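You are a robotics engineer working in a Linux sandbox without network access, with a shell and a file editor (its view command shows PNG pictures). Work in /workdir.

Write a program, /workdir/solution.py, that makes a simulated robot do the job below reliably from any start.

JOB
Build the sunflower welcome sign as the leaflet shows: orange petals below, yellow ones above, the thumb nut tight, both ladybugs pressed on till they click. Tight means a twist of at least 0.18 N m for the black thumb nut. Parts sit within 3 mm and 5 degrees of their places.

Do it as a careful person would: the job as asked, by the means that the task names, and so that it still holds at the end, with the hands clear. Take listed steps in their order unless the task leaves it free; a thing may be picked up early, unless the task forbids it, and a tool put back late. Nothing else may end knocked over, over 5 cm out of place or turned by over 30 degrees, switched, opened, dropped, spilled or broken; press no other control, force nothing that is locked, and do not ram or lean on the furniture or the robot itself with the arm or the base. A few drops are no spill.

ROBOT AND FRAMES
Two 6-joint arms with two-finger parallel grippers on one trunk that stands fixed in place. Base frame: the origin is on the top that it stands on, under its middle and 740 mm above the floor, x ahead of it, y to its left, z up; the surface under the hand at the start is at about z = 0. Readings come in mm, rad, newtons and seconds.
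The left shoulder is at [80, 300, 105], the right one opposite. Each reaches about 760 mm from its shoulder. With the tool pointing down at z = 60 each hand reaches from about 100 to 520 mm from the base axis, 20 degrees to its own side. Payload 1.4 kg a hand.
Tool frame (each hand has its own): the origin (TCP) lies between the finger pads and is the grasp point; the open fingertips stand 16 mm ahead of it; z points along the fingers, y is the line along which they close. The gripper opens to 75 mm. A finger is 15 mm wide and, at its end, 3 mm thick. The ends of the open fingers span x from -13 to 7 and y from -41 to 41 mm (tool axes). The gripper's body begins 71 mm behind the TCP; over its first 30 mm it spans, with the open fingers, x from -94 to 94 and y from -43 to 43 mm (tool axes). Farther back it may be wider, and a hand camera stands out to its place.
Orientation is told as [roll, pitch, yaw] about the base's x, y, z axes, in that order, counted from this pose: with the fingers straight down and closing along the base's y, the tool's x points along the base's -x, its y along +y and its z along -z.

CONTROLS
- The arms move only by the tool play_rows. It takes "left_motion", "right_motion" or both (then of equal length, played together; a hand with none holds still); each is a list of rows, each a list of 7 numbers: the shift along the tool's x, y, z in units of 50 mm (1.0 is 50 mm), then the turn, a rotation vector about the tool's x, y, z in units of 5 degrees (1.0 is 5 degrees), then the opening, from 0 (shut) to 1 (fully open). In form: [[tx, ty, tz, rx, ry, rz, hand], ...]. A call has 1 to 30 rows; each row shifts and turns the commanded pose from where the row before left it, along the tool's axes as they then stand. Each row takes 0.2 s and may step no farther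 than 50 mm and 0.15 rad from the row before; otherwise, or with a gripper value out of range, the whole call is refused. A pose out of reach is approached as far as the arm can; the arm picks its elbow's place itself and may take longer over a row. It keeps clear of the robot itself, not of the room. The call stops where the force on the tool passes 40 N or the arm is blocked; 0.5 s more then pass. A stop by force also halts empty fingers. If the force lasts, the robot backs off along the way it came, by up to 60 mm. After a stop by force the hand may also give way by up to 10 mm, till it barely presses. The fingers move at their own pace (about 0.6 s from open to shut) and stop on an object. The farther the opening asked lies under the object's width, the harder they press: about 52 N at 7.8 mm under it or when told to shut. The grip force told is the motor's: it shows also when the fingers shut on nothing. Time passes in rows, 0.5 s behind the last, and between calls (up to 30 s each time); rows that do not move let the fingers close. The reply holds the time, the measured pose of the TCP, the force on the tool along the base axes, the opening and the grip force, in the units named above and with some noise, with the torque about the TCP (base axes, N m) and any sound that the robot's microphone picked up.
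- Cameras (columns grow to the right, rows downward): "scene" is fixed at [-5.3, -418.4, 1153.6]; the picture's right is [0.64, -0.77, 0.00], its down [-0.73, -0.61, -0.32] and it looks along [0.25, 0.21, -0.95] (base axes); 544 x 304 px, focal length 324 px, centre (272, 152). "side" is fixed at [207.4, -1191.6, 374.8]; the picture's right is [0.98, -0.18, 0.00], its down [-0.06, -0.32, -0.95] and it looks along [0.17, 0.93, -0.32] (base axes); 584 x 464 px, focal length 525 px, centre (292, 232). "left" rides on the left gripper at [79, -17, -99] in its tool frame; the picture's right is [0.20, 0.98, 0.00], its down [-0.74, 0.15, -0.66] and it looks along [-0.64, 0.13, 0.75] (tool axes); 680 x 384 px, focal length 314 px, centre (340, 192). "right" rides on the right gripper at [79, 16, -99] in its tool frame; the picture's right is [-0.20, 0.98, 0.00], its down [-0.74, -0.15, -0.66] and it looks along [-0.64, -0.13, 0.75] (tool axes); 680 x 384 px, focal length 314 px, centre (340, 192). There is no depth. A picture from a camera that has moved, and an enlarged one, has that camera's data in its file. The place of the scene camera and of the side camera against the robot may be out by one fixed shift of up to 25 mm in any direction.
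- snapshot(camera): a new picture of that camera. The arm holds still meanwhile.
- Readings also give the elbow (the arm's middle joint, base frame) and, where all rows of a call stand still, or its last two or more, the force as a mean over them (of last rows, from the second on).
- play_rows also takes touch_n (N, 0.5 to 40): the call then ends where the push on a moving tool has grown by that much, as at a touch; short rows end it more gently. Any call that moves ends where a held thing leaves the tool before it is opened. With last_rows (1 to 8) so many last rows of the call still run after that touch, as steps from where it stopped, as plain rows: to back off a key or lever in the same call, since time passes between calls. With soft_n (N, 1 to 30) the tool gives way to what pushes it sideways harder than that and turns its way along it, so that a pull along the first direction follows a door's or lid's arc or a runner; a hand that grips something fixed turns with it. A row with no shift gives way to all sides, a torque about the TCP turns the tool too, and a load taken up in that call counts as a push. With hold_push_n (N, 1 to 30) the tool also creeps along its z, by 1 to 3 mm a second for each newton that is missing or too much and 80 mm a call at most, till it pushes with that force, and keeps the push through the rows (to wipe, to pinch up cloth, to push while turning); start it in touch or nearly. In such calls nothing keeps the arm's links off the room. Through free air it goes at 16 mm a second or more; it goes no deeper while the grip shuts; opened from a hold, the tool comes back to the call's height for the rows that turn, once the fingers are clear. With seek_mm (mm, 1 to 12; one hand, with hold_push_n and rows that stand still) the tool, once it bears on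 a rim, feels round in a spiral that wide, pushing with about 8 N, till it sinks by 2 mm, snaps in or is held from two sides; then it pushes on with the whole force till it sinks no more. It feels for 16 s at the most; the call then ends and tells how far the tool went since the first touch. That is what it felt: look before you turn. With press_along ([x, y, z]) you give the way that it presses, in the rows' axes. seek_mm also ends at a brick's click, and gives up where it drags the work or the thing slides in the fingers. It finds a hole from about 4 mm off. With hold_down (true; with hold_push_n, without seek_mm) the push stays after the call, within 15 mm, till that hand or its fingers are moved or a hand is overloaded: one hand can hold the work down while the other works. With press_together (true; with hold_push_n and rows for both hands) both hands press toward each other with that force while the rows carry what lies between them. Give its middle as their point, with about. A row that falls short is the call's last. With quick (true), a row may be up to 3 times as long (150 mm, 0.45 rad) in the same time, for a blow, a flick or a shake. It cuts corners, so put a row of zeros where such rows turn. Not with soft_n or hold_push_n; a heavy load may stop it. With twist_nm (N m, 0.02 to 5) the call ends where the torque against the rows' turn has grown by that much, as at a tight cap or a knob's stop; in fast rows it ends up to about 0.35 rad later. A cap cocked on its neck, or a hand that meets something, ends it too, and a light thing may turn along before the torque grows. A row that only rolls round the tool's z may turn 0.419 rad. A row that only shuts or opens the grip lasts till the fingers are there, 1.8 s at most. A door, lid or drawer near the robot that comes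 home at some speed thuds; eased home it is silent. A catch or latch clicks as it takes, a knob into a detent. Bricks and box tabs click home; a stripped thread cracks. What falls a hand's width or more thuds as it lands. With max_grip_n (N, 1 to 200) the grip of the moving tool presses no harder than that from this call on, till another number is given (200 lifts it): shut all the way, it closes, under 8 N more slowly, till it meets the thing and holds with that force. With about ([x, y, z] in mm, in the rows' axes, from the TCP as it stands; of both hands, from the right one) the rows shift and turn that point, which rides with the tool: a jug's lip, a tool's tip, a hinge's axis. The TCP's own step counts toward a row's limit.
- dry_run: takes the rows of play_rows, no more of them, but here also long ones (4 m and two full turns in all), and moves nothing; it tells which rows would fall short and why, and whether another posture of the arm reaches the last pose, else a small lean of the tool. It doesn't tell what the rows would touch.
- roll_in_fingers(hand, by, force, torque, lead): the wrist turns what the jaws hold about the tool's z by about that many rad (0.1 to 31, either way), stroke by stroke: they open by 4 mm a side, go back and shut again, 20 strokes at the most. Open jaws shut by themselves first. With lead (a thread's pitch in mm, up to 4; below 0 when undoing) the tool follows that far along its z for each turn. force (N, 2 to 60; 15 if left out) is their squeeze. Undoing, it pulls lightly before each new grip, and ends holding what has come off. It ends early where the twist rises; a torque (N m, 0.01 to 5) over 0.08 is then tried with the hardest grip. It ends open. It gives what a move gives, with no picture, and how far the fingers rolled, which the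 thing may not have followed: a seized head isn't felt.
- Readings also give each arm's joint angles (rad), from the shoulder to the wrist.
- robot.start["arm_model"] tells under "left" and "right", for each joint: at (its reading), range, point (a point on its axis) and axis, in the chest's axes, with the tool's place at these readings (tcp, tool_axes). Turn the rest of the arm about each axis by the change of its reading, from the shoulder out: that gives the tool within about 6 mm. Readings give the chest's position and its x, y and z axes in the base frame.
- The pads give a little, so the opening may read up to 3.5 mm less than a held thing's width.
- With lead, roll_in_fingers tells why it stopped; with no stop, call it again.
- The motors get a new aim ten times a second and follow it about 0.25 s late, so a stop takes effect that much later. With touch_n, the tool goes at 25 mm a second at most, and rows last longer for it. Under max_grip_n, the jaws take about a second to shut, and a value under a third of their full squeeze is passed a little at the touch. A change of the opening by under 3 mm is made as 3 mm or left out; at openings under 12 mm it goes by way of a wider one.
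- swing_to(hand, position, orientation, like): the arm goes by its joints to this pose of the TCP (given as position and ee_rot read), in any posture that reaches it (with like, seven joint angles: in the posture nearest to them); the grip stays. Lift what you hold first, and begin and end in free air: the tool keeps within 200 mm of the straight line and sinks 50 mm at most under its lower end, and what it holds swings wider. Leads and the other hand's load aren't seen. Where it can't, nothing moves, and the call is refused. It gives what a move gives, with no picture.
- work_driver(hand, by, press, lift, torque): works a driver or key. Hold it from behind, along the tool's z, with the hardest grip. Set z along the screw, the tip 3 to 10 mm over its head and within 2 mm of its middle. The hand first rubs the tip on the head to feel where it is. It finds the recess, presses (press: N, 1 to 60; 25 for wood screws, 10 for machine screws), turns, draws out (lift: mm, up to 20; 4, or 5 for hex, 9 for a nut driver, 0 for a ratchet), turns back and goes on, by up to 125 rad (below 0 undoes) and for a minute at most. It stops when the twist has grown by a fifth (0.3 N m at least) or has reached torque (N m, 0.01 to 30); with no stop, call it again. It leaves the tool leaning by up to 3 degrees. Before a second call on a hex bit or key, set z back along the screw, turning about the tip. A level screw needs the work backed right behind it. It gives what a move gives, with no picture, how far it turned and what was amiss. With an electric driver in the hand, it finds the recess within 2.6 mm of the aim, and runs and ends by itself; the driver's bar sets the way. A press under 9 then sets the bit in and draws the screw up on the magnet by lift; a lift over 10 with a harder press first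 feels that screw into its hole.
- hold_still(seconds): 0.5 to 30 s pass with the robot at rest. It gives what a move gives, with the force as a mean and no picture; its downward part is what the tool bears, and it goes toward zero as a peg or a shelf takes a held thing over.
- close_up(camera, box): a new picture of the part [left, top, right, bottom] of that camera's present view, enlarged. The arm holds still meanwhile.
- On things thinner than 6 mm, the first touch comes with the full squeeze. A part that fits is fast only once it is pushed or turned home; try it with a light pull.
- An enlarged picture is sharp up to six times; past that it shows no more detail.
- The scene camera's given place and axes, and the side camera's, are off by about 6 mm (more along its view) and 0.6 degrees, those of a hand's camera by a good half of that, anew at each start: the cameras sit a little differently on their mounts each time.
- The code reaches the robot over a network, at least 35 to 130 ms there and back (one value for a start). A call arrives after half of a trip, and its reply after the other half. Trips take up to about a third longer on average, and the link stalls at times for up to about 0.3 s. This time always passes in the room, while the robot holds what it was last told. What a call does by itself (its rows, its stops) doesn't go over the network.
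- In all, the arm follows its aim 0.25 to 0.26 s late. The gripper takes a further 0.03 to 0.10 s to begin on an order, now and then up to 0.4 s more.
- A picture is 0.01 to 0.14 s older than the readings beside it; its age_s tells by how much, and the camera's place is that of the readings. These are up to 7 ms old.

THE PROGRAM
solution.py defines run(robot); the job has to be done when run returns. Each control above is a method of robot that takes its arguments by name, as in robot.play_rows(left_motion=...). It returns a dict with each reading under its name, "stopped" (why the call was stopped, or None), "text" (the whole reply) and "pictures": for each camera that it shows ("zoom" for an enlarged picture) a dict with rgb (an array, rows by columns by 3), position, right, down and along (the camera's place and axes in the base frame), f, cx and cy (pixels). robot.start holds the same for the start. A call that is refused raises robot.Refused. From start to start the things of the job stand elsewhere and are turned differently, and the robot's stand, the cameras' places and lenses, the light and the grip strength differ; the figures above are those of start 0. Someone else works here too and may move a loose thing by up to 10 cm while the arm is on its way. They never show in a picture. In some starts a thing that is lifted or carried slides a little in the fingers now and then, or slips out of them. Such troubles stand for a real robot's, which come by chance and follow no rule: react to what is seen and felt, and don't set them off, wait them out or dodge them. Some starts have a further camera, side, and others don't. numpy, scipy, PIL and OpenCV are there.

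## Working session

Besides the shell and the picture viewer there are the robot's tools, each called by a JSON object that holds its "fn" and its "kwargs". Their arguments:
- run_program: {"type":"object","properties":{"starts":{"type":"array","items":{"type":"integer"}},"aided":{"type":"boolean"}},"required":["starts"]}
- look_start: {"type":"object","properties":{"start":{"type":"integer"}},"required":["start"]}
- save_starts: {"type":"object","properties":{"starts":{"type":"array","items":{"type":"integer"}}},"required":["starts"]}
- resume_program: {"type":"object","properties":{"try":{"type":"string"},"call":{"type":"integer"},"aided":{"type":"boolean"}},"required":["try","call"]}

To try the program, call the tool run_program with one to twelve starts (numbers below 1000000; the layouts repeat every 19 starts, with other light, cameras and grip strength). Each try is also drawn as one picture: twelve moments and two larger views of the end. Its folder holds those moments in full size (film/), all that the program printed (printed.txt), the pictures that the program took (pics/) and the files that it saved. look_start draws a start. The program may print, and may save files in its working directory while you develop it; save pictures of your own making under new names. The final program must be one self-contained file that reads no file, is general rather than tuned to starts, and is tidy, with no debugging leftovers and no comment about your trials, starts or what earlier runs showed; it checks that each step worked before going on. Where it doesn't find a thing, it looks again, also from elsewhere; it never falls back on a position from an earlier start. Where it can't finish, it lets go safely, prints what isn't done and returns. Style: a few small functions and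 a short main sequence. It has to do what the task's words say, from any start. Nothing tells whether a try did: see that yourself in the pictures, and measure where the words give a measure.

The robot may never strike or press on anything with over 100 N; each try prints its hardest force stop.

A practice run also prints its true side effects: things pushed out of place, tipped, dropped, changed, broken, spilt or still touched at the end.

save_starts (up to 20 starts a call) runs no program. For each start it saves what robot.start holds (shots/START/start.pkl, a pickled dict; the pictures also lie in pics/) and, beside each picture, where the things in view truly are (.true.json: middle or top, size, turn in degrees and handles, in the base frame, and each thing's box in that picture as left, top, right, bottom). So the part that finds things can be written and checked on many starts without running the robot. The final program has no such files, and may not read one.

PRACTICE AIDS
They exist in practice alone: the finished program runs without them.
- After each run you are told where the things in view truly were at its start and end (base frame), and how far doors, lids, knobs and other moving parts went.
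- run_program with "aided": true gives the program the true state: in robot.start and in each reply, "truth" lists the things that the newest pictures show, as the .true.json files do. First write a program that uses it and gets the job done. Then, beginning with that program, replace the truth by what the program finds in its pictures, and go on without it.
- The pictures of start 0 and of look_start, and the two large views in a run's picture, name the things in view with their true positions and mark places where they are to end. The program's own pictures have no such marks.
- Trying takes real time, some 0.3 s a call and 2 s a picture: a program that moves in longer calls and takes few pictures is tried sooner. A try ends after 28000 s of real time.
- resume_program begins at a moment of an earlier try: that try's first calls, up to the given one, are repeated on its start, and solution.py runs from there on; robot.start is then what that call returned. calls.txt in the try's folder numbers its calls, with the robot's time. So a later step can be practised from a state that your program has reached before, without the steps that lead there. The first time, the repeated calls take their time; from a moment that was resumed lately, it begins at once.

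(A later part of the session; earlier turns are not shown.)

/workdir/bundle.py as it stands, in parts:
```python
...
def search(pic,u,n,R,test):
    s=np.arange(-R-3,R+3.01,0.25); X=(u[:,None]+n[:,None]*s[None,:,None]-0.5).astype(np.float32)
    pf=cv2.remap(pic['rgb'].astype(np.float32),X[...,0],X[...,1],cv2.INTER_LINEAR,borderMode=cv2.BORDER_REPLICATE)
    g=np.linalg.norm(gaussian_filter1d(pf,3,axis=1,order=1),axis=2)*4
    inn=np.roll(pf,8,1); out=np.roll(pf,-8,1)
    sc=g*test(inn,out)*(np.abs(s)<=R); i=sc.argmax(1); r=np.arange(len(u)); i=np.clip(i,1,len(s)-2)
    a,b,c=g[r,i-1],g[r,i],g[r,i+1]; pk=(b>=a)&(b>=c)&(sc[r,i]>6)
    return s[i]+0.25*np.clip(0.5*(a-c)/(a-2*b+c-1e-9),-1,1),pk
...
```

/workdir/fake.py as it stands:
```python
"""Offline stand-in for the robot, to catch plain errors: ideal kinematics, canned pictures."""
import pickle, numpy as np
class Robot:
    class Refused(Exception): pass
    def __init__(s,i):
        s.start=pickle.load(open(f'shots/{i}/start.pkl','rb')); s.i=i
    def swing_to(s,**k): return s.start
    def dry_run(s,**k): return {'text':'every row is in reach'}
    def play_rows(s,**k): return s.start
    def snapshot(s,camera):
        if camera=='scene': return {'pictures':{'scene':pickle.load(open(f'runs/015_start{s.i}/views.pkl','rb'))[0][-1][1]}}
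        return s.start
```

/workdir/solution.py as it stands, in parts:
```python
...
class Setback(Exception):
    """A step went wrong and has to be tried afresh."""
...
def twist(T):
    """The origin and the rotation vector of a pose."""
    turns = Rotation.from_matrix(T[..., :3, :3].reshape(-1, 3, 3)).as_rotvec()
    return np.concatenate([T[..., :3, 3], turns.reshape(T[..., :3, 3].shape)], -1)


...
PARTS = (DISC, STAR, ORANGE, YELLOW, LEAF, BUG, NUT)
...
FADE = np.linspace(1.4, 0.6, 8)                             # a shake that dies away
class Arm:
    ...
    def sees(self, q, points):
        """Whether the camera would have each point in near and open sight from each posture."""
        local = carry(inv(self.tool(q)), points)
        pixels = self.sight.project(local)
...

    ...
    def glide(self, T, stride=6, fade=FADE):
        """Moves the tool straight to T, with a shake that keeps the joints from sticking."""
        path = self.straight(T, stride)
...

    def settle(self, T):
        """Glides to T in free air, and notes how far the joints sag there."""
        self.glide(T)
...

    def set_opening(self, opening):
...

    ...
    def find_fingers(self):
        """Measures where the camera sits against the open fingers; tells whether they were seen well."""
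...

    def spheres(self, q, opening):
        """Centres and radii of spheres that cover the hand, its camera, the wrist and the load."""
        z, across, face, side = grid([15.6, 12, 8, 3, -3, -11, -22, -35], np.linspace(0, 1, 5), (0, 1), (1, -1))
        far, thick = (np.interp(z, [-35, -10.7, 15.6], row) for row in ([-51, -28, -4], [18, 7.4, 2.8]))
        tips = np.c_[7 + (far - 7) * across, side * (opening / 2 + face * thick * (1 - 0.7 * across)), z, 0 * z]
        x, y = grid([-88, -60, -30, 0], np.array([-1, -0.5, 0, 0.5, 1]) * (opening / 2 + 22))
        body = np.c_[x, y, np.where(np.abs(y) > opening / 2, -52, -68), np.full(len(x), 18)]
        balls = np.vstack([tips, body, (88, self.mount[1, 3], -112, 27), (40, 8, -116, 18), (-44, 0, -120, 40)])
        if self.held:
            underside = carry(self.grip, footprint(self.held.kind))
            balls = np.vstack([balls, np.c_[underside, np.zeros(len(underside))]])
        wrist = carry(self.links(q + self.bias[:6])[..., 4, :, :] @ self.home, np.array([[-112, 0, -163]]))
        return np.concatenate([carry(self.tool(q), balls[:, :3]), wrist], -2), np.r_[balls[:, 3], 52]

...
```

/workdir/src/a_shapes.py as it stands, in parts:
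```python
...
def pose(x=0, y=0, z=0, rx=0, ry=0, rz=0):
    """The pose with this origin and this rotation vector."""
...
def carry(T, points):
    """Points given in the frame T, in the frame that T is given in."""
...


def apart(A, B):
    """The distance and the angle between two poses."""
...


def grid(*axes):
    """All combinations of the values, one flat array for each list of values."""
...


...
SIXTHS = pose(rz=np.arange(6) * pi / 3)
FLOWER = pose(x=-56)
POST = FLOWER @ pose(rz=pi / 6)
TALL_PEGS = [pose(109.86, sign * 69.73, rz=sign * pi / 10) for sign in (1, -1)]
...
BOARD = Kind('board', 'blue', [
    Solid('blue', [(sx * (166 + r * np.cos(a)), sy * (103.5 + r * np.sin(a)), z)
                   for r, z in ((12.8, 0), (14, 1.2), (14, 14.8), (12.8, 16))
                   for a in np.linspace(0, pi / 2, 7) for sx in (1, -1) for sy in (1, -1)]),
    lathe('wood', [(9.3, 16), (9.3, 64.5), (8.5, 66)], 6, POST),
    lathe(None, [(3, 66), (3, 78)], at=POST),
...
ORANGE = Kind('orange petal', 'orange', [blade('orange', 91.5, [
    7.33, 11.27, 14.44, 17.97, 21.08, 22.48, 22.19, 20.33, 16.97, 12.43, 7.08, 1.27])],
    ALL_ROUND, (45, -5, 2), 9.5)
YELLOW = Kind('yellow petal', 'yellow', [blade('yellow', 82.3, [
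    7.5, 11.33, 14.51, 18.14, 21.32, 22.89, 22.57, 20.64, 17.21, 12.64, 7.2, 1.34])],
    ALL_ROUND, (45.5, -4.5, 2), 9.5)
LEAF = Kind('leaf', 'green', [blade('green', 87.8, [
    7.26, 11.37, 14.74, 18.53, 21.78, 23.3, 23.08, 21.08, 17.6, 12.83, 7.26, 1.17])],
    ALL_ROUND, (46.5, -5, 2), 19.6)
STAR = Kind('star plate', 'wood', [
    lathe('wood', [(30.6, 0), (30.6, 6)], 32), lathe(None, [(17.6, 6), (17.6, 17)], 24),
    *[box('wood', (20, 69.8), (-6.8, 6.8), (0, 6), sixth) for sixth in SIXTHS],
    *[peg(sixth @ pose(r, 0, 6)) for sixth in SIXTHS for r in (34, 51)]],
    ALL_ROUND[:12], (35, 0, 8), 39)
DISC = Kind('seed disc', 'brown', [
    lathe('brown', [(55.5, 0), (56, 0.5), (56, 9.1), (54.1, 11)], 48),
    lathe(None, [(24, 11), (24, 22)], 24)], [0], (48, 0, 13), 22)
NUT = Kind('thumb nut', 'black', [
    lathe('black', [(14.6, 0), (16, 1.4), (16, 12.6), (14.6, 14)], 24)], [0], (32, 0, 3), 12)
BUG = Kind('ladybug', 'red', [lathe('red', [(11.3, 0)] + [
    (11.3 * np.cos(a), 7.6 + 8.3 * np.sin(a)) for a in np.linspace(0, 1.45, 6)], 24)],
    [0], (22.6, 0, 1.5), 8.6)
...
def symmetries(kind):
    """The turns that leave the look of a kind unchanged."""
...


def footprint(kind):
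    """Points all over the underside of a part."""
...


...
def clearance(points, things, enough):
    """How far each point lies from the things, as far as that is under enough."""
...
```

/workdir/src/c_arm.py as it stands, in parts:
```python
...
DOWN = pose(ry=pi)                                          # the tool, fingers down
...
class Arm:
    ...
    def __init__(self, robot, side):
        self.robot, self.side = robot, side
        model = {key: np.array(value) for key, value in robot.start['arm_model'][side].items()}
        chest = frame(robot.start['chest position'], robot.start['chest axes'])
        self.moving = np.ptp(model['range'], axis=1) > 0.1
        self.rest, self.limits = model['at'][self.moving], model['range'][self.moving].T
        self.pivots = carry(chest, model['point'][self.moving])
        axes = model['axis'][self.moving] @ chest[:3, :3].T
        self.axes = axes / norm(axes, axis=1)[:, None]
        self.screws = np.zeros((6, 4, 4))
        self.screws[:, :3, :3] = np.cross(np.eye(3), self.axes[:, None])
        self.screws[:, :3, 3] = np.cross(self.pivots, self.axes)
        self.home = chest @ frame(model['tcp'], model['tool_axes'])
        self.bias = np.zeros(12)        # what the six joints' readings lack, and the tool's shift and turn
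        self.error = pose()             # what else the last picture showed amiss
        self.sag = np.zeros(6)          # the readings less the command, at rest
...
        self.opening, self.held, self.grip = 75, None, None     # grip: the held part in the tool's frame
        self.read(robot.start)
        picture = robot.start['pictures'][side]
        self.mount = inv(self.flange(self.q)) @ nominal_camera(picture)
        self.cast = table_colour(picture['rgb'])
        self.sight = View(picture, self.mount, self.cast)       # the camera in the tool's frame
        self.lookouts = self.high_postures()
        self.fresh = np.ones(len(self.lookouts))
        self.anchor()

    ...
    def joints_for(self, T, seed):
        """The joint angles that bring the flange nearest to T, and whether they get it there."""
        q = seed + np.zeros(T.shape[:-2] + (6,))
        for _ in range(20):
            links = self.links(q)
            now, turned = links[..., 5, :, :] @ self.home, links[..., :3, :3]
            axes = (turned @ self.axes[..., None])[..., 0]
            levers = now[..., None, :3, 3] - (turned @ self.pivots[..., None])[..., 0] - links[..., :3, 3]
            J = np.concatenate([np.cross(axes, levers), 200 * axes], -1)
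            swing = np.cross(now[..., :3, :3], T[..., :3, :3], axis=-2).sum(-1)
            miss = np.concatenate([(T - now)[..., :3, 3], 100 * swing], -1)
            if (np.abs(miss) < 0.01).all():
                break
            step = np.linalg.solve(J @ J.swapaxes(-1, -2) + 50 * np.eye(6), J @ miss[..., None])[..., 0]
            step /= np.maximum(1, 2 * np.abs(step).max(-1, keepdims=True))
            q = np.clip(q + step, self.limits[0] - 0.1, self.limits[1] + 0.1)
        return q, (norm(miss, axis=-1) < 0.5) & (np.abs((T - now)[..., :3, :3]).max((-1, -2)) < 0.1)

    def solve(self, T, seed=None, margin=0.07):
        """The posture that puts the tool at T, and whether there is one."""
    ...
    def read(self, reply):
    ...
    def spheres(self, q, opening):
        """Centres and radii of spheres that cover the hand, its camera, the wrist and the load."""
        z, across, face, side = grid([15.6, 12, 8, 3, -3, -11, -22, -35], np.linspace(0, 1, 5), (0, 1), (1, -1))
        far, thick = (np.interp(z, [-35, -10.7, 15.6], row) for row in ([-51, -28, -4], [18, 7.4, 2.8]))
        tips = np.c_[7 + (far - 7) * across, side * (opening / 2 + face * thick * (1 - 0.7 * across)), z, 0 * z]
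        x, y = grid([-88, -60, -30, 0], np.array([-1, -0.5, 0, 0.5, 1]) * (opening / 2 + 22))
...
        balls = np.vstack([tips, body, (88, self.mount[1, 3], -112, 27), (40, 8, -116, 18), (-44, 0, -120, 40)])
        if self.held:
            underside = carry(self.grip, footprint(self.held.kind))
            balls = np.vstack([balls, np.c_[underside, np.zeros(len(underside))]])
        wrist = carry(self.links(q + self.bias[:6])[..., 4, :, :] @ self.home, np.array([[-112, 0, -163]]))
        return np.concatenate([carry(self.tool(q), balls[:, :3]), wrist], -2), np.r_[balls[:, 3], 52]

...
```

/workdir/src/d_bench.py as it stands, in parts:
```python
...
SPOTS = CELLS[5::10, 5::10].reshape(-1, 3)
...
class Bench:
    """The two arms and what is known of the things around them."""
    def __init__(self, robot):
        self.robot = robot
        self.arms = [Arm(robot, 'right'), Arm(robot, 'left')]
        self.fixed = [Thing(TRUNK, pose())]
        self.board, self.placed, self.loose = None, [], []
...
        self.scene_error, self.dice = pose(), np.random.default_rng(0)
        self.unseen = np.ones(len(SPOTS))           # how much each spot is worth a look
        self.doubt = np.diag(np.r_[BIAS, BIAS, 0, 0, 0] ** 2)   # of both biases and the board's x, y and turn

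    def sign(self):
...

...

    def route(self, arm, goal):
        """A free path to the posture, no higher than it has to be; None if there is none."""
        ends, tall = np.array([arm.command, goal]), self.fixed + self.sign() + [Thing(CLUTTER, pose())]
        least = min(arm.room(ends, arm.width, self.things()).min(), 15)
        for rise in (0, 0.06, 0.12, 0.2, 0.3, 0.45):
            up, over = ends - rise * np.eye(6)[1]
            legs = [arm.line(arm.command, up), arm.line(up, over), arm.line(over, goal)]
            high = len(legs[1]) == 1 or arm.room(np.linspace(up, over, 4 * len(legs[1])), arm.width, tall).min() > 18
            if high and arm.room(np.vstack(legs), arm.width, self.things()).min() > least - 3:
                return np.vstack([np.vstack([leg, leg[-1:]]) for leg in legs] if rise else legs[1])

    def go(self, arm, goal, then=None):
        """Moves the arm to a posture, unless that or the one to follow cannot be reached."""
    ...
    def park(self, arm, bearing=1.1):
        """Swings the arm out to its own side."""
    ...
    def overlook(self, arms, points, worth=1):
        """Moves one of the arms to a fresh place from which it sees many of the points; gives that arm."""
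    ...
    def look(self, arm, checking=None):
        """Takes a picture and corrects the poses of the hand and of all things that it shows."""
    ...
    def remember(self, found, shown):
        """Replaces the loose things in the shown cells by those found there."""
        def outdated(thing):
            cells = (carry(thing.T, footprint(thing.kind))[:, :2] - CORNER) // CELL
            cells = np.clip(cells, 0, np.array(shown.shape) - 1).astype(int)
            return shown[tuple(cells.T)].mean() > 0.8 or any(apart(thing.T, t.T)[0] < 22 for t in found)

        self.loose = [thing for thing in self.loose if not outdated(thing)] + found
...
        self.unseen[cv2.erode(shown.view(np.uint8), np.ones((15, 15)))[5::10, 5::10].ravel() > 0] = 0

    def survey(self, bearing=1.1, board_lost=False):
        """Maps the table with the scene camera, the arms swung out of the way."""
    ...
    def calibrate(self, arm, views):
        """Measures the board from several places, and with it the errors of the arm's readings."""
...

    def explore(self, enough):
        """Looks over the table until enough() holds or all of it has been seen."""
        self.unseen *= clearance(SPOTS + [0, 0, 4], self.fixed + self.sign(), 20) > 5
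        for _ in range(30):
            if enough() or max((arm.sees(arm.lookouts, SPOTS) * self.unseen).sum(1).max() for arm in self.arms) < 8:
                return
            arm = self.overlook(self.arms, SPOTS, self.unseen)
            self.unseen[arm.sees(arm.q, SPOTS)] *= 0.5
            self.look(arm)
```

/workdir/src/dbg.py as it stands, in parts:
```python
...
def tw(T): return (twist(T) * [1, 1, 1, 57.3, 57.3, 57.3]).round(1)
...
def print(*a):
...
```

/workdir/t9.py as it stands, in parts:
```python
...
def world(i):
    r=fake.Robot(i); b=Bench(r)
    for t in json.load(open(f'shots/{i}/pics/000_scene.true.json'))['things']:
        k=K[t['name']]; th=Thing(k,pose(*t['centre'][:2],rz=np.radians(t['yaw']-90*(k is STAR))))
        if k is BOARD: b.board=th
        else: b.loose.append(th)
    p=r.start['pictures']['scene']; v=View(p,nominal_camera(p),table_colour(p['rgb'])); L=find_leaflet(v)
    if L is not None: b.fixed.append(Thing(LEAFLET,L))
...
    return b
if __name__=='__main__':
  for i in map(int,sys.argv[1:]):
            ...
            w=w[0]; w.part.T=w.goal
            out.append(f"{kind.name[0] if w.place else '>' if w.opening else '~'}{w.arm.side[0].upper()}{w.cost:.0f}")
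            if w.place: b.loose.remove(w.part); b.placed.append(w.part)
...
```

```bash
cd /workdir && cat > src/e_job.py <<'E'
# ---------------------------------------------------------------- choosing a way

# The leaflet's steps: the parts, what carries them, and their places on that.
STEPS = [(ORANGE, BOARD, FLOWER @ SIXTHS @ pose(69.85, 0, 16)),
         (STAR, BOARD, [POST @ pose(z=27)]),
         (YELLOW, STAR, SIXTHS @ pose(65.1, 0, 6)),
         (DISC, BOARD, [FLOWER @ pose(z=44)]),
         (NUT, BOARD, [FLOWER @ pose(z=66)]),
         (LEAF, BOARD, [at @ pose(0.2, 0, 16) for at in TALL_PEGS]),
         (BUG, BOARD, [pose(*at[:2, 3], 27) for at in TALL_PEGS])]
Place = namedtuple('Place', 'carrier offset')
# A way ends at a place on the sign or, without one, at a goal on the table. With opening 0 it is a drag.
Way = namedtuple('Way', 'cost arm part grip opening goal place')
TIP = DOWN @ pose(-1.5, 0, -15.6)   # the tool, its fingertips at the origin
BACK = pose(z=-45)                  # from a grasp to the pose from which the hand looks at it
SPARE = 11                          # how much wider than a part the fingers open
HEADINGS = np.arange(12) * pi / 6


def open_places(bench, kind, carried_by, offsets):
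    """The places of a step that are still empty, in all the turns that the part allows."""
    carrier = next(thing for thing in bench.sign() if thing.kind is carried_by)
    taken = [thing.T for thing in bench.placed if thing.kind is kind]
    turns = symmetries(kind)[::6 if len(kind.turns) == 1 else 1]
    return [Place(carrier, offset @ turn) for offset in offsets for turn in turns
            if all(apart(carrier.T @ offset, T)[0] > 20 for T in taken)]


def grasps(kind):
    """The tool's poses, in the part's frame, in which it can hold the part."""
    heading, tilt = grid([0, pi] if kind in (ORANGE, YELLOW, LEAF) else HEADINGS,
                         [-0.4, -0.28, -0.15, 0, 0.2, 0.4, 0.55, 0.68])
    _, x, z = kind.grip
    return pose(x, 0, z + 4.5 * np.abs(np.sin(tilt)), rz=heading) @ pose(ry=-tilt) @ TIP


def touches(kind):
    """The tool's poses, in the part's frame, in which the shut fingertips bear on its top."""
    heading, tilt, lean = grid(HEADINGS, [-0.3, 0, 0.35, 0.7], [-0.8, -0.4, 0, 0.4, 0.8])
    top = max(solid.corners[:, 2].max() for solid in kind.solids)
    return pose(z=top + 5.5 * np.abs(tilt) + 2.8 * np.abs(lean), rz=heading) @ pose(rx=lean, ry=-tilt) @ TIP


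def rate(arm, tools, opening, things, rise=None):
    """What it costs to bring the tool to each pose, along its axis or from so high above;
    inf where that cannot be done."""
    cost = np.full(tools.shape[:-2], np.inf)
    fine = norm(tools[..., :2, 3] - arm.pivots[0, :2], axis=-1) < 760
    ends = [pose(z=4) @ tools[fine], tools[fine] @ BACK if rise is None else pose(z=rise) @ tools[fine]]
    q, ok = arm.solve(np.array(ends))
    for refused in arm.refused:
        ok &= np.abs(q[0] - refused).max(1) > 0.1
    fine[fine] = ok = ok.all(0) & (np.abs(q[0] - q[1]).max(1) < 0.8)
    if fine.any():
        q, tools = q[:, ok], tools[fine]
        room = arm.room(np.linspace(*q, 3), opening, things).min(0)
        margin = np.minimum(q - arm.limits[0], arm.limits[1] - q).min((0, 2))
        radius = norm((tools @ pose(z=-100))[:, :2, 3] - arm.pivots[0, :2], axis=1)
        cost[fine] = np.where(room < 2.5, np.inf, 8 * (1 + tools[:, 2, 2]) + 0.3 * (5.5 - room).clip(0)
                              + 5 * (0.3 - margin).clip(0) + (200 - radius).clip(0) / 20 + radius / 1000)
    return cost


def free_of(things, kind, poses):
    """How far a part at each of the poses would stay from the things, up to 20 mm."""
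    return clearance(carry(poses, footprint(kind) + [0, 0, 4]), things, 20).min(-1)


def stops(bench, kind):
    """Some free poses on the table where a part can be put down, most of them between the arms."""
    x, y, turn = bench.dice.uniform((100, -700, -pi), (560, 400, pi), (1500, 3)).T
    poses = pose(x, y, rz=turn)
    poses = poses[bench.on_table(poses[:, :3, 3])]
    poses = poses[free_of(bench.things(), kind, poses) > 14]
    order = np.argsort(np.abs(poses[:, 1, 3]))
    return poses[np.r_[order[:70], bench.dice.permutation(order[70:])[:50]]]


def ways(bench, kind, places):
    """The ways to bring a part of the kind to one of the places, or nearer to it; the cheapest first."""
    grips, opening, things = grasps(kind), kind.grip[0] + SPARE, bench.things()
    parts = [part for part in bench.loose if part.kind is kind]
    takes = {(arm, part): rate(arm, part.T @ grips, opening, bench.things(part))
             for arm in bench.arms for part in parts}

    def choices(costs, goals, places):
        totals = {key: take + costs[key[0]] for key, take in takes.items()}
        return [Way(total[p, g], *key, grips[g], opening, goals[p], places[p])
                for key, total in totals.items() for p, g in np.argwhere(total < np.inf)]

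    goals = np.array([place.carrier.T @ place.offset for place in places])
    seats = {arm: 2 * rate(arm, goals[:, None] @ grips, opening - 5, things, kind.entry + 16) for arm in bench.arms}
    found, rest = choices(seats, goals, places), {arm: seat.min(0) for arm, seat in seats.items()}
    if not any(way.cost < 4 for way in found):
        goals = stops(bench, kind)
        puts = {arm: rate(arm, goals[:, None] @ grips, opening, things) for arm in bench.arms}
        for _ in range(2):
            onward = 2 + np.min([(puts[arm] + rest[arm]).min(1) for arm in bench.arms], 0)[:, None]
            rest = {arm: np.minimum(rest[arm], (puts[arm] + onward).min(0)) for arm in bench.arms}
        found += choices({arm: put + onward for arm, put in puts.items()}, goals, [None] * len(goals))
    found = found or [way for part in parts for way in drags(bench, part, rest)]
    return sorted(found, key=lambda way: way.cost)


def drags(bench, part, rest):
    """The ways to drag a part that cannot be grasped; rest tells each arm's further cost for each grasp."""
    kind, things = part.kind, bench.things(part)
    heading, length = grid(np.arange(24) * pi / 12, [50, 90, 130, 170, 210])
    shifts = np.array([length * np.cos(heading), length * np.sin(heading)])
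    track = pose(*(shifts[..., None] * np.linspace(0.2, 1, 9))) @ part.T
    free = free_of(things, kind, track)
    goals = track[(free.min(1) > 3) & (free[:, -1] > 10) & bench.on_table(track[:, -1, :3, 3]), -1]
    onward = np.min([(rate(arm, goals[:, None] @ grasps(kind), kind.grip[0] + SPARE, things) + rest[arm]).min(1)
                     for arm in bench.arms], 0) + apart(part.T, goals)[0] / 50
    for arm in bench.arms:
        nearer = 30 + np.abs(norm(goals[:, :2, 3] - arm.pivots[0, :2], axis=1) - 330) / 10
        take = rate(arm, part.T @ touches(kind), 0, things)
        best = np.argsort(take)[:16]
        grips = touches(kind)[best]
        total = take[best] + rate(arm, goals[:, None] @ grips, 0, things) + np.minimum(onward, nearer)[:, None]
        yield from (Way(total[p, g], arm, part, grips[g], 0, goals[p], None) for p, g in np.argwhere(total < np.inf))
E
python - <<'E'
s=open('/workdir/src/c_arm.py').read()
s=s.replace("        self.sag = np.zeros(6)          # the readings less the command, at rest\n","        self.sag = np.zeros(6)          # the readings less the command, at rest\n        self.refused = []               # postures in which it would meet the robot\n")
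s=s.replace("body = np.c_[x, y, np.where(np.abs(y) > opening / 2, -52, -68), np.full(len(x), 18)]","body = np.c_[x, y, np.where(np.abs(y) > opening / 2, -54, -76), np.full(len(x), 18)]")
s=s.replace("if (np.abs(miss) < 0.01).all():","if (np.abs(miss) < 0.01).all():")
open('/workdir/src/c_arm.py','w').write(s)
s=open('/workdir/src/d_bench.py').read()
s=s.replace('''    def route(self''','''    def on_table(self, points):
        """Whether the points lie among the arms' bases and all that has been seen on the table."""
        sides = ConvexHull(self.extent).equations
        return (points[:, :2] @ sides[:, :2].T + sides[:, 2] < 0).all(1)

    def route(self''')
s=s.replace("        self.scene_error, self.dice","        self.extent = np.array([arm.pivots[0, :2] for arm in self.arms])\n        self.scene_error, self.dice")
s=s.replace("        self.loose = [thing for thing in self.loose if not outdated(thing)] + found\n","""        self.loose = [thing for thing in self.loose if not outdated(thing)] + found
        self.extent = np.vstack([self.extent] + [thing.T[:2, 3] for thing in found + self.sign()[:1] + self.fixed])
""")
open('/workdir/src/d_bench.py','w').write(s)
s=open('/workdir/t9.py').read()
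s=s.replace("    return b\n","    b.extent=np.vstack([b.extent]+[t.T[:2,3] for t in b.things()])\n    return b\n")
s=s.replace("""{kind.name[0] if w.place else '>'}""","""{kind.name[0] if w.place else '>' if w.opening else '~'}""")
open('/workdir/t9.py','w').write(s)
E
export OMP_NUM_THREADS=1 OPENBLAS_NUM_THREADS=1 && (timeout 550 python t9.py 0 1 2 3 4 5 6 7 8 9 > tmp/p1.txt 2>&1 & timeout 550 python t9.py 10 11 12 13 14 15 16 17 18 > tmp/p2.txt 2>&1; wait); cat tmp/p1.txt tmp/p2.txt
```

```text
0 19s oR1 oR1 oR1 oL3 >L7 oR3 >R9 oR5 sR1 yR1 >L3 yR1 >L4 yR1 >L4 yR1 >L8 yR4 >L10 yR5 sR1 lR3
1 19s oR1 oR1 oR1 oR1 oL5 >R7 oR4 ~R11 sR2 yR1 >L3 yR1 >L4 yR1 yR5 >R6 yR2 >R7 yR3 sR1 lR1
2 11s oR1 oR1 oR1 oR1 oR2 ~L9 >L4 oR1 sR1 yR1 yR2 yR2 yR3 >L4 yR1 ~L7 >L4 yR1 sR1 lR1
3 8s oR1 oL2 oR2 oL3 oL3 ~L7 oL2 sR1 yR1 yL2 yL2 yL2 >L4 yR1 >L6 yR3 sR1 lR2
4 10s oR1 oR1 oR1 oR1 oR1 >L4 oR1 sR3 yR1 yR2 >L3 yR1 >L4 yR1 >L5 yR1 >L6 yR1 sR1 ~R6 lR1
5 13s oR1 oR1 oR3 oR4 >L4 oR1 >L8 oR1 sR1 yR2 yR2 >L4 yR1 >L4 yR1 >L4 yR1 >R6 yR1 sR1 ~R7 lR1
6 9s oR1 oR1 oR1 oR3 oR3 >L4 oR1 sR1 yR1 yL2 yL3 >L3 yR1 >L4 yR1 >L6 yR1 sR1 lR1
7 10s oR1 oR2 oR2 oL2 oR3 oR4 sR1 yL2 yL3 >L4 yR1 yL4 >L4 yR1 >L8 yR1 sR1 lR1
8 12s oR1 oR1 >L4 oR1 >L4 oR1 >L6 oR1 >R8 oR1 sR1 yR1 yR1 yR2 yR3 >L4 yR1 ~L16 >R5 yR1 sR1 >R5 lR1
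9 12s oR1 oR1 oR2 oR3 >L4 oR1 >L6 oR2 sR1 yR1 yR1 >L3 yR1 >L4 yR1 >L4 yR1 >L5 yR1 sR1 lR1
10 11s oR1 oR1 oR1 oR2 oR3 >L5 oR1 sR3 yR1 yR1 >L3 yR1 >L4 yR1 >L4 yR1 >L7 yR1 sR1 ~R12 lR2
11 13s oR1 oR1 oR2 oR2 oL4 ~L8 oL2 sR1 yL2 yL2 yL3 yL3 >L5 yR1 >L6 yR1 sR5 lR1
12 11s oR1 oR1 oL3 >L3 oR1 >L4 oR1 >R5 oR2 sR1 yR1 yR2 yR3 >L4 yR1 >L5 yR1 >R6 yR1 sR1 lR4
13 10s oR1 oR1 oR2 oR2 >L4 oR1 >L8 oR1 sR1 yR2 yR3 yL4 >L3 yR1 >L5 yR1 ~L5 yR1 sR1 ~R7 lR1
14 12s oR1 oR1 oR1 oR2 oL5 oR9 sR3 yR1 yR1 yR3 yL3 >L8 yR5 >L10 yR7 sR3 >R4 lR1
15 13s oR1 oR1 oR1 oR1 oR2 >L6 oR2 sR1 yR1 yR1 >L4 yR1 >L4 yR1 >L4 yR1 ~L3 yR2 sR1 ~R10 lR1
16 10s oR1 oR1 oR1 oR2 oR3 ~R7 oR2 sR1 yR1 yR1 >L3 yR1 >L4 yR1 yR5 >L5 yR1 sR1 lR1
17 11s oL1 oL1 oL2 oL3 oL4 >L4 oR1 sR1 yL2 yL2 yL2 yL2 yL3 ~L9 >L5 yR1 sR2 >R4 lR2
18 9s oR1 oR1 oR2 oR2 oR3 >L4 oR1 sR2 yR2 yR2 yR3 >L4 yR1 >L5 yR1 ~R12 yR2 sR1 >R4 lR1
```

```bash
cd /workdir && cat > src/f_do.py <<'E'
# ---------------------------------------------------------------- handling the parts

def reach(bench, arm, before, tool):
    """Brings the tool to the pose before, if it can go on from there to the other."""
    (first, second), ok = arm.solve(np.array([before, tool]), margin=0.04)
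    if not ok.all():
        raise Setback('the pose is out of reach')
    if not bench.go(arm, first, second):
        arm.refused.append(second)
        raise Setback('the robot is in its own way')


def approach(bench, way):
    """Brings the hand before the part; gives the part as it is seen from there."""
    arm, kind, tool = way.arm, way.part.kind, way.part.T @ way.grip
    arm.set_opening(way.opening)
    reach(bench, arm, tool @ BACK, tool)
    arm.settle(tool @ BACK)
    bench.loose.remove(way.part)
    bench.look(arm)
    for part in bench.loose:
        if part.kind is kind:
            shift, turn = apart(way.part.T, part.T @ symmetries(kind))
            if shift.min() < 12 and turn.min() < 0.15:
                part.T = part.T @ symmetries(kind)[turn.argmin()]
                return part
    raise Setback(f'the {kind.name} is not where it was')


def drag(bench, way):
    """Draws a part over the table under the shut fingertips."""
    arm, part = way.arm, approach(bench, way)
    arm.settle(pose(z=5) @ part.T @ way.grip)
    for T in (part.T, way.goal):
        arm.glide(pose(z=-10) @ T @ way.grip, 8, FADE[-3:])
    arm.glide(pose(z=8) @ way.goal @ way.grip, 8, FADE[-3:])
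    arm.settle(way.goal @ way.grip @ BACK)
    part.T = way.goal
    bench.look(arm)


def pick(bench, way):
    """Takes a part and lifts it."""
    arm, part = way.arm, approach(bench, way)
    tool = part.T @ way.grip
    arm.settle(pose(z=4) @ tool)
    arm.settle(tool)
    arm.grip = inv(arm.tool(arm.q)) @ part.T
    arm.grip[1, 3] = inv(way.grip)[1, 3]
    arm.set_opening(0)
    bench.loose.remove(part)
    arm.held = part
    if abs(arm.width + 1.5 - part.kind.grip[0]) > 3.5:
        let_go(arm)
        raise Setback(f'the fingers did not get the {part.kind.name} squarely')
    arm.glide(tool @ BACK, 12, FADE[-2:])


def let_go(arm):
    """Opens the fingers a little and draws them off."""
    arm.held = None
    arm.set_opening(arm.width + 9)
    arm.glide(arm.tool(arm.q) @ BACK, 8, FADE[-3:])


def look_at_load(bench, arm):
    bench.look(arm)
    if arm.held.support < 0.5:
        raise Setback(f'the {arm.held.kind.name} does not show in the fingers')


def put_down(bench, arm, goal):
    """Lays the held part on the table."""
    part = arm.held
    reach(bench, arm, goal @ inv(arm.grip) @ BACK, goal @ inv(arm.grip))
    arm.settle(goal @ inv(arm.grip) @ BACK)
    look_at_load(bench, arm)
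    if free_of(bench.things(), part.kind, goal) < 4:
        raise Setback('something lies where the part was to go')
    arm.glide(pose(z=-1) @ goal @ inv(arm.grip))
    let_go(arm)
    part.T = goal
    bench.loose.append(part)


def line_up(bench, arm, place):
    """Brings the held part right above its pegs."""
    part, entry = arm.held, arm.held.kind.entry

    def above(height):
        return place.carrier.T @ place.offset @ pose(z=height)

    reach(bench, arm, above(entry + 18) @ inv(arm.grip), above(0) @ inv(arm.grip))
    arm.settle(above(entry + 15) @ inv(arm.grip))
    look_at_load(bench, arm)
    for _ in range(5):
        arm.settle(above(entry + 3) @ inv(arm.grip))
        look_at_load(bench, arm)
        x, y, z, rx, ry, rz = twist(inv(above(entry + 3)) @ part.T)
        print('    miss', np.round([x, y, z, 57 * rx, 57 * ry, 57 * rz], 2), 'grip', tw(arm.grip), (arm.sag * 1000).round())
        if np.hypot(x, y) < 0.6 and np.hypot(x, y - 30 * rz) < 0.6 and np.hypot(rx, ry) < 0.02:
            return


def seat(bench, arm, place):
    """Lowers the held part over its pegs, and checks that it sits there."""
    part, entry = arm.held, arm.held.kind.entry
    line_up(bench, arm, place)
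    goal = place.carrier.T @ place.offset
    for height in (entry - 5, -2):
        arm.glide(goal @ pose(z=height) @ inv(arm.grip), 2.5, FADE[-4:])
        print('    down', tw(inv(goal) @ part.T), arm.reply[arm.side + '_force'])
        if (inv(goal) @ part.T)[2, 3] > max(height, 0) + 3:
            arm.glide(goal @ pose(z=entry + 16) @ inv(arm.grip))
            raise Setback(f'the {part.kind.name} does not go down')
    let_go(arm)
    part.T = goal
    bench.placed.append(part)
    place.carrier.riders.append(part)
    bench.look(arm, checking=part)
    print('    sits', tw(inv(place.carrier.T @ place.offset) @ part.T), round(part.support, 2))


def set_aside(bench, arm):
    """Puts what the hand holds on the nearest free spot."""
    goals = stops(bench, arm.held.kind)
    cost = rate(arm, goals @ inv(arm.grip), arm.width + 9, bench.things())
    put_down(bench, arm, goals[cost.argmin()])


def advance(bench, kind, places):
    """Brings one part to its place, or nearer to it."""
    options = ways(bench, kind, places)
    if not options:
        return bench.search(kind)
    way = options[0]
    print(f'{kind.name} {way.arm.side} cost {way.cost:.1f}', tw(way.part.T)[[0, 1, 5]], 'seat' if way.place else 'ferry' if way.opening else 'drag', tw(way.goal)[[0, 1, 5]], 'tilt', round(np.arccos(-way.grip[2, 2]), 2), way.arm.reply['time'])
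    if not way.opening:
        return drag(bench, way)
    pick(bench, way)
    if way.place:
        seat(bench, way.arm, way.place)
    else:
        put_down(bench, way.arm, way.goal)


def recover(bench):
    for arm in bench.arms:
        if arm.held and arm.width < arm.held.kind.grip[0] - 8:
            arm.held = None
        if arm.held:
            set_aside(bench, arm)
E
python - <<'E'
s=open('/workdir/src/d_bench.py').read()
a=s.index("    def explore(")
s=s[:a]+'''    def search(self, kind):
        """Looks for a part of the kind: with the scene camera, then with the hands' cameras."""
        self.loose = [thing for thing in self.loose if thing.kind is not kind]
        for bearing in (0.1, 1.1, 1.9):
            self.survey(bearing)
            if any(thing.kind is kind for thing in self.loose):
                return
        for _ in range(10):
            worth = (self.unseen + 0.02) * self.on_table(SPOTS)
            arm = self.overlook(self.arms, SPOTS, worth * (clearance(SPOTS + [0, 0, 4], self.things(), 20) > 5))
            self.unseen[arm.sees(arm.q, SPOTS)] *= 0.3
            self.look(arm)
            if any(thing.kind is kind for thing in self.loose):
                return
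        raise Setback(f'no {kind.name} is in sight')
'''
open('/workdir/src/d_bench.py','w').write(s)
E
cat > src/e_test.py <<'E'
def run(robot):
    bench = Bench(robot)
    for arm in bench.arms: arm.find_fingers()
    bench.survey(board_lost=True)
    for arm in bench.arms: bench.calibrate(arm, 4)
    bench.survey(0.1)
    print([sum(t.kind is k for t in bench.loose) for k in PARTS], tw(bench.board.T), time.process_time())
    fails = 0
    for step in STEPS[:4]:
        while (places := open_places(bench, *step)) and fails < 6:
            try:
                recover(bench)
                advance(bench, step[0], places)
            except Setback as e:
                print('SETBACK', e); fails += 1
    for arm in bench.arms: bench.park(arm)
    print(time.process_time())
E
cat > mk.sh <<'E'
#!/bin/bash
cd /workdir
for f in a_shapes b_vision c_arm d_bench e_job f_do; do cat src/$f.py; echo; echo; done > solution.py
cat "$@" >> solution.py
python -c "import ast;ast.parse(open('solution.py').read())"
E
./mk.sh src/dbg.py src/e_test.py
```

```text
(no output)
```

{"fn": "run_program", "kwargs": {"starts": [2]}}

```text
start 2: the program crashed; ended at 742 s after 316 calls; force stops 0; side effects: sign orange3 is still touched; picture: runs/020_start2/film.png
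truly, at the start (base frame, mm): blue sign board middle [330.0, -320.0, 39.0], turned -90.0 degrees; orange petal middle [507.0, -186.0, 6.0], turned -90.0 degrees; orange petal middle [384.0, -88.0, 6.0], turned 176.0 degrees; orange petal middle [198.0, -49.0, 6.0], turned -84.0 degrees; orange petal middle [408.0, -2.0, 6.0], turned 5.0 degrees; orange petal middle [517.0, -350.0, 6.0], turned -114.0 degrees; orange petal middle [591.0, 17.0, 6.0], turned -102.0 degrees; star plate middle [326.0, -594.0, 8.0], turned -90.0 degrees; yellow petal middle [242.0, 67.0, 6.0], turned -10.0 degrees; yellow petal middle [146.0, 191.0, 6.0], turned 20.0 degrees; yellow petal middle [378.0, 63.0, 6.0], turned 0.0 degrees; yellow petal middle [401.0, 228.0, 6.0], turned -136.0 degrees; yellow petal middle [333.0, 139.0, 6.0], turned -2.0 degrees; yellow petal middle [547.0, 193.0, 6.0], turned 81.0 degrees; brown seed disc middle [120.0, -555.0, 11.0], turned 89.0 degrees; green wooden leaf middle [114.0, -721.0, 6.0], turned -106.0 degrees
truly, at the end (base frame, mm): blue sign board middle [330.0, -320.0, 39.0], turned -90.0 degrees; orange petal middle [330.0, -194.0, 22.0], turned 90.0 degrees; orange petal middle [270.0, -229.0, 22.0], turned 150.0 degrees; orange petal middle [269.0, -299.0, 22.0], turned -150.0 degrees; orange petal middle [392.0, -299.0, 48.0], turned -30.0 degrees; orange petal middle [330.0, -334.0, 22.0], turned -90.0 degrees; orange petal middle [591.0, 17.0, 6.0], turned -102.0 degrees; star plate middle [326.0, -594.0, 8.0], turned -90.0 degrees; yellow petal middle [242.0, 67.0, 6.0], turned -10.0 degrees; yellow petal middle [146.0, 191.0, 6.0], turned 20.0 degrees; yellow petal middle [378.0, 63.0, 6.0], turned 0.0 degrees; yellow petal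 middle [401.0, 228.0, 6.0], turned -136.0 degrees; yellow petal middle [333.0, 139.0, 6.0], turned -2.0 degrees; yellow petal middle [547.0, 193.0, 6.0], turned 81.0 degrees; brown seed disc middle [120.0, -555.0, 11.0], turned 89.0 degrees; green wooden leaf middle [114.0, -721.0, 6.0], turned -106.0 degrees
Traceback (most recent call last):
  File "solution.py", line 1247, in run
    while (places := open_places(bench, *step)) and fails < 6:
                     ~~~~~~~~~~~^^^^^^^^^^^^^^
  File "solution.py", line 956, in open_places
    carrier = next(thing for thing in bench.sign() if thing.kind is carried_by)
StopIteration
```

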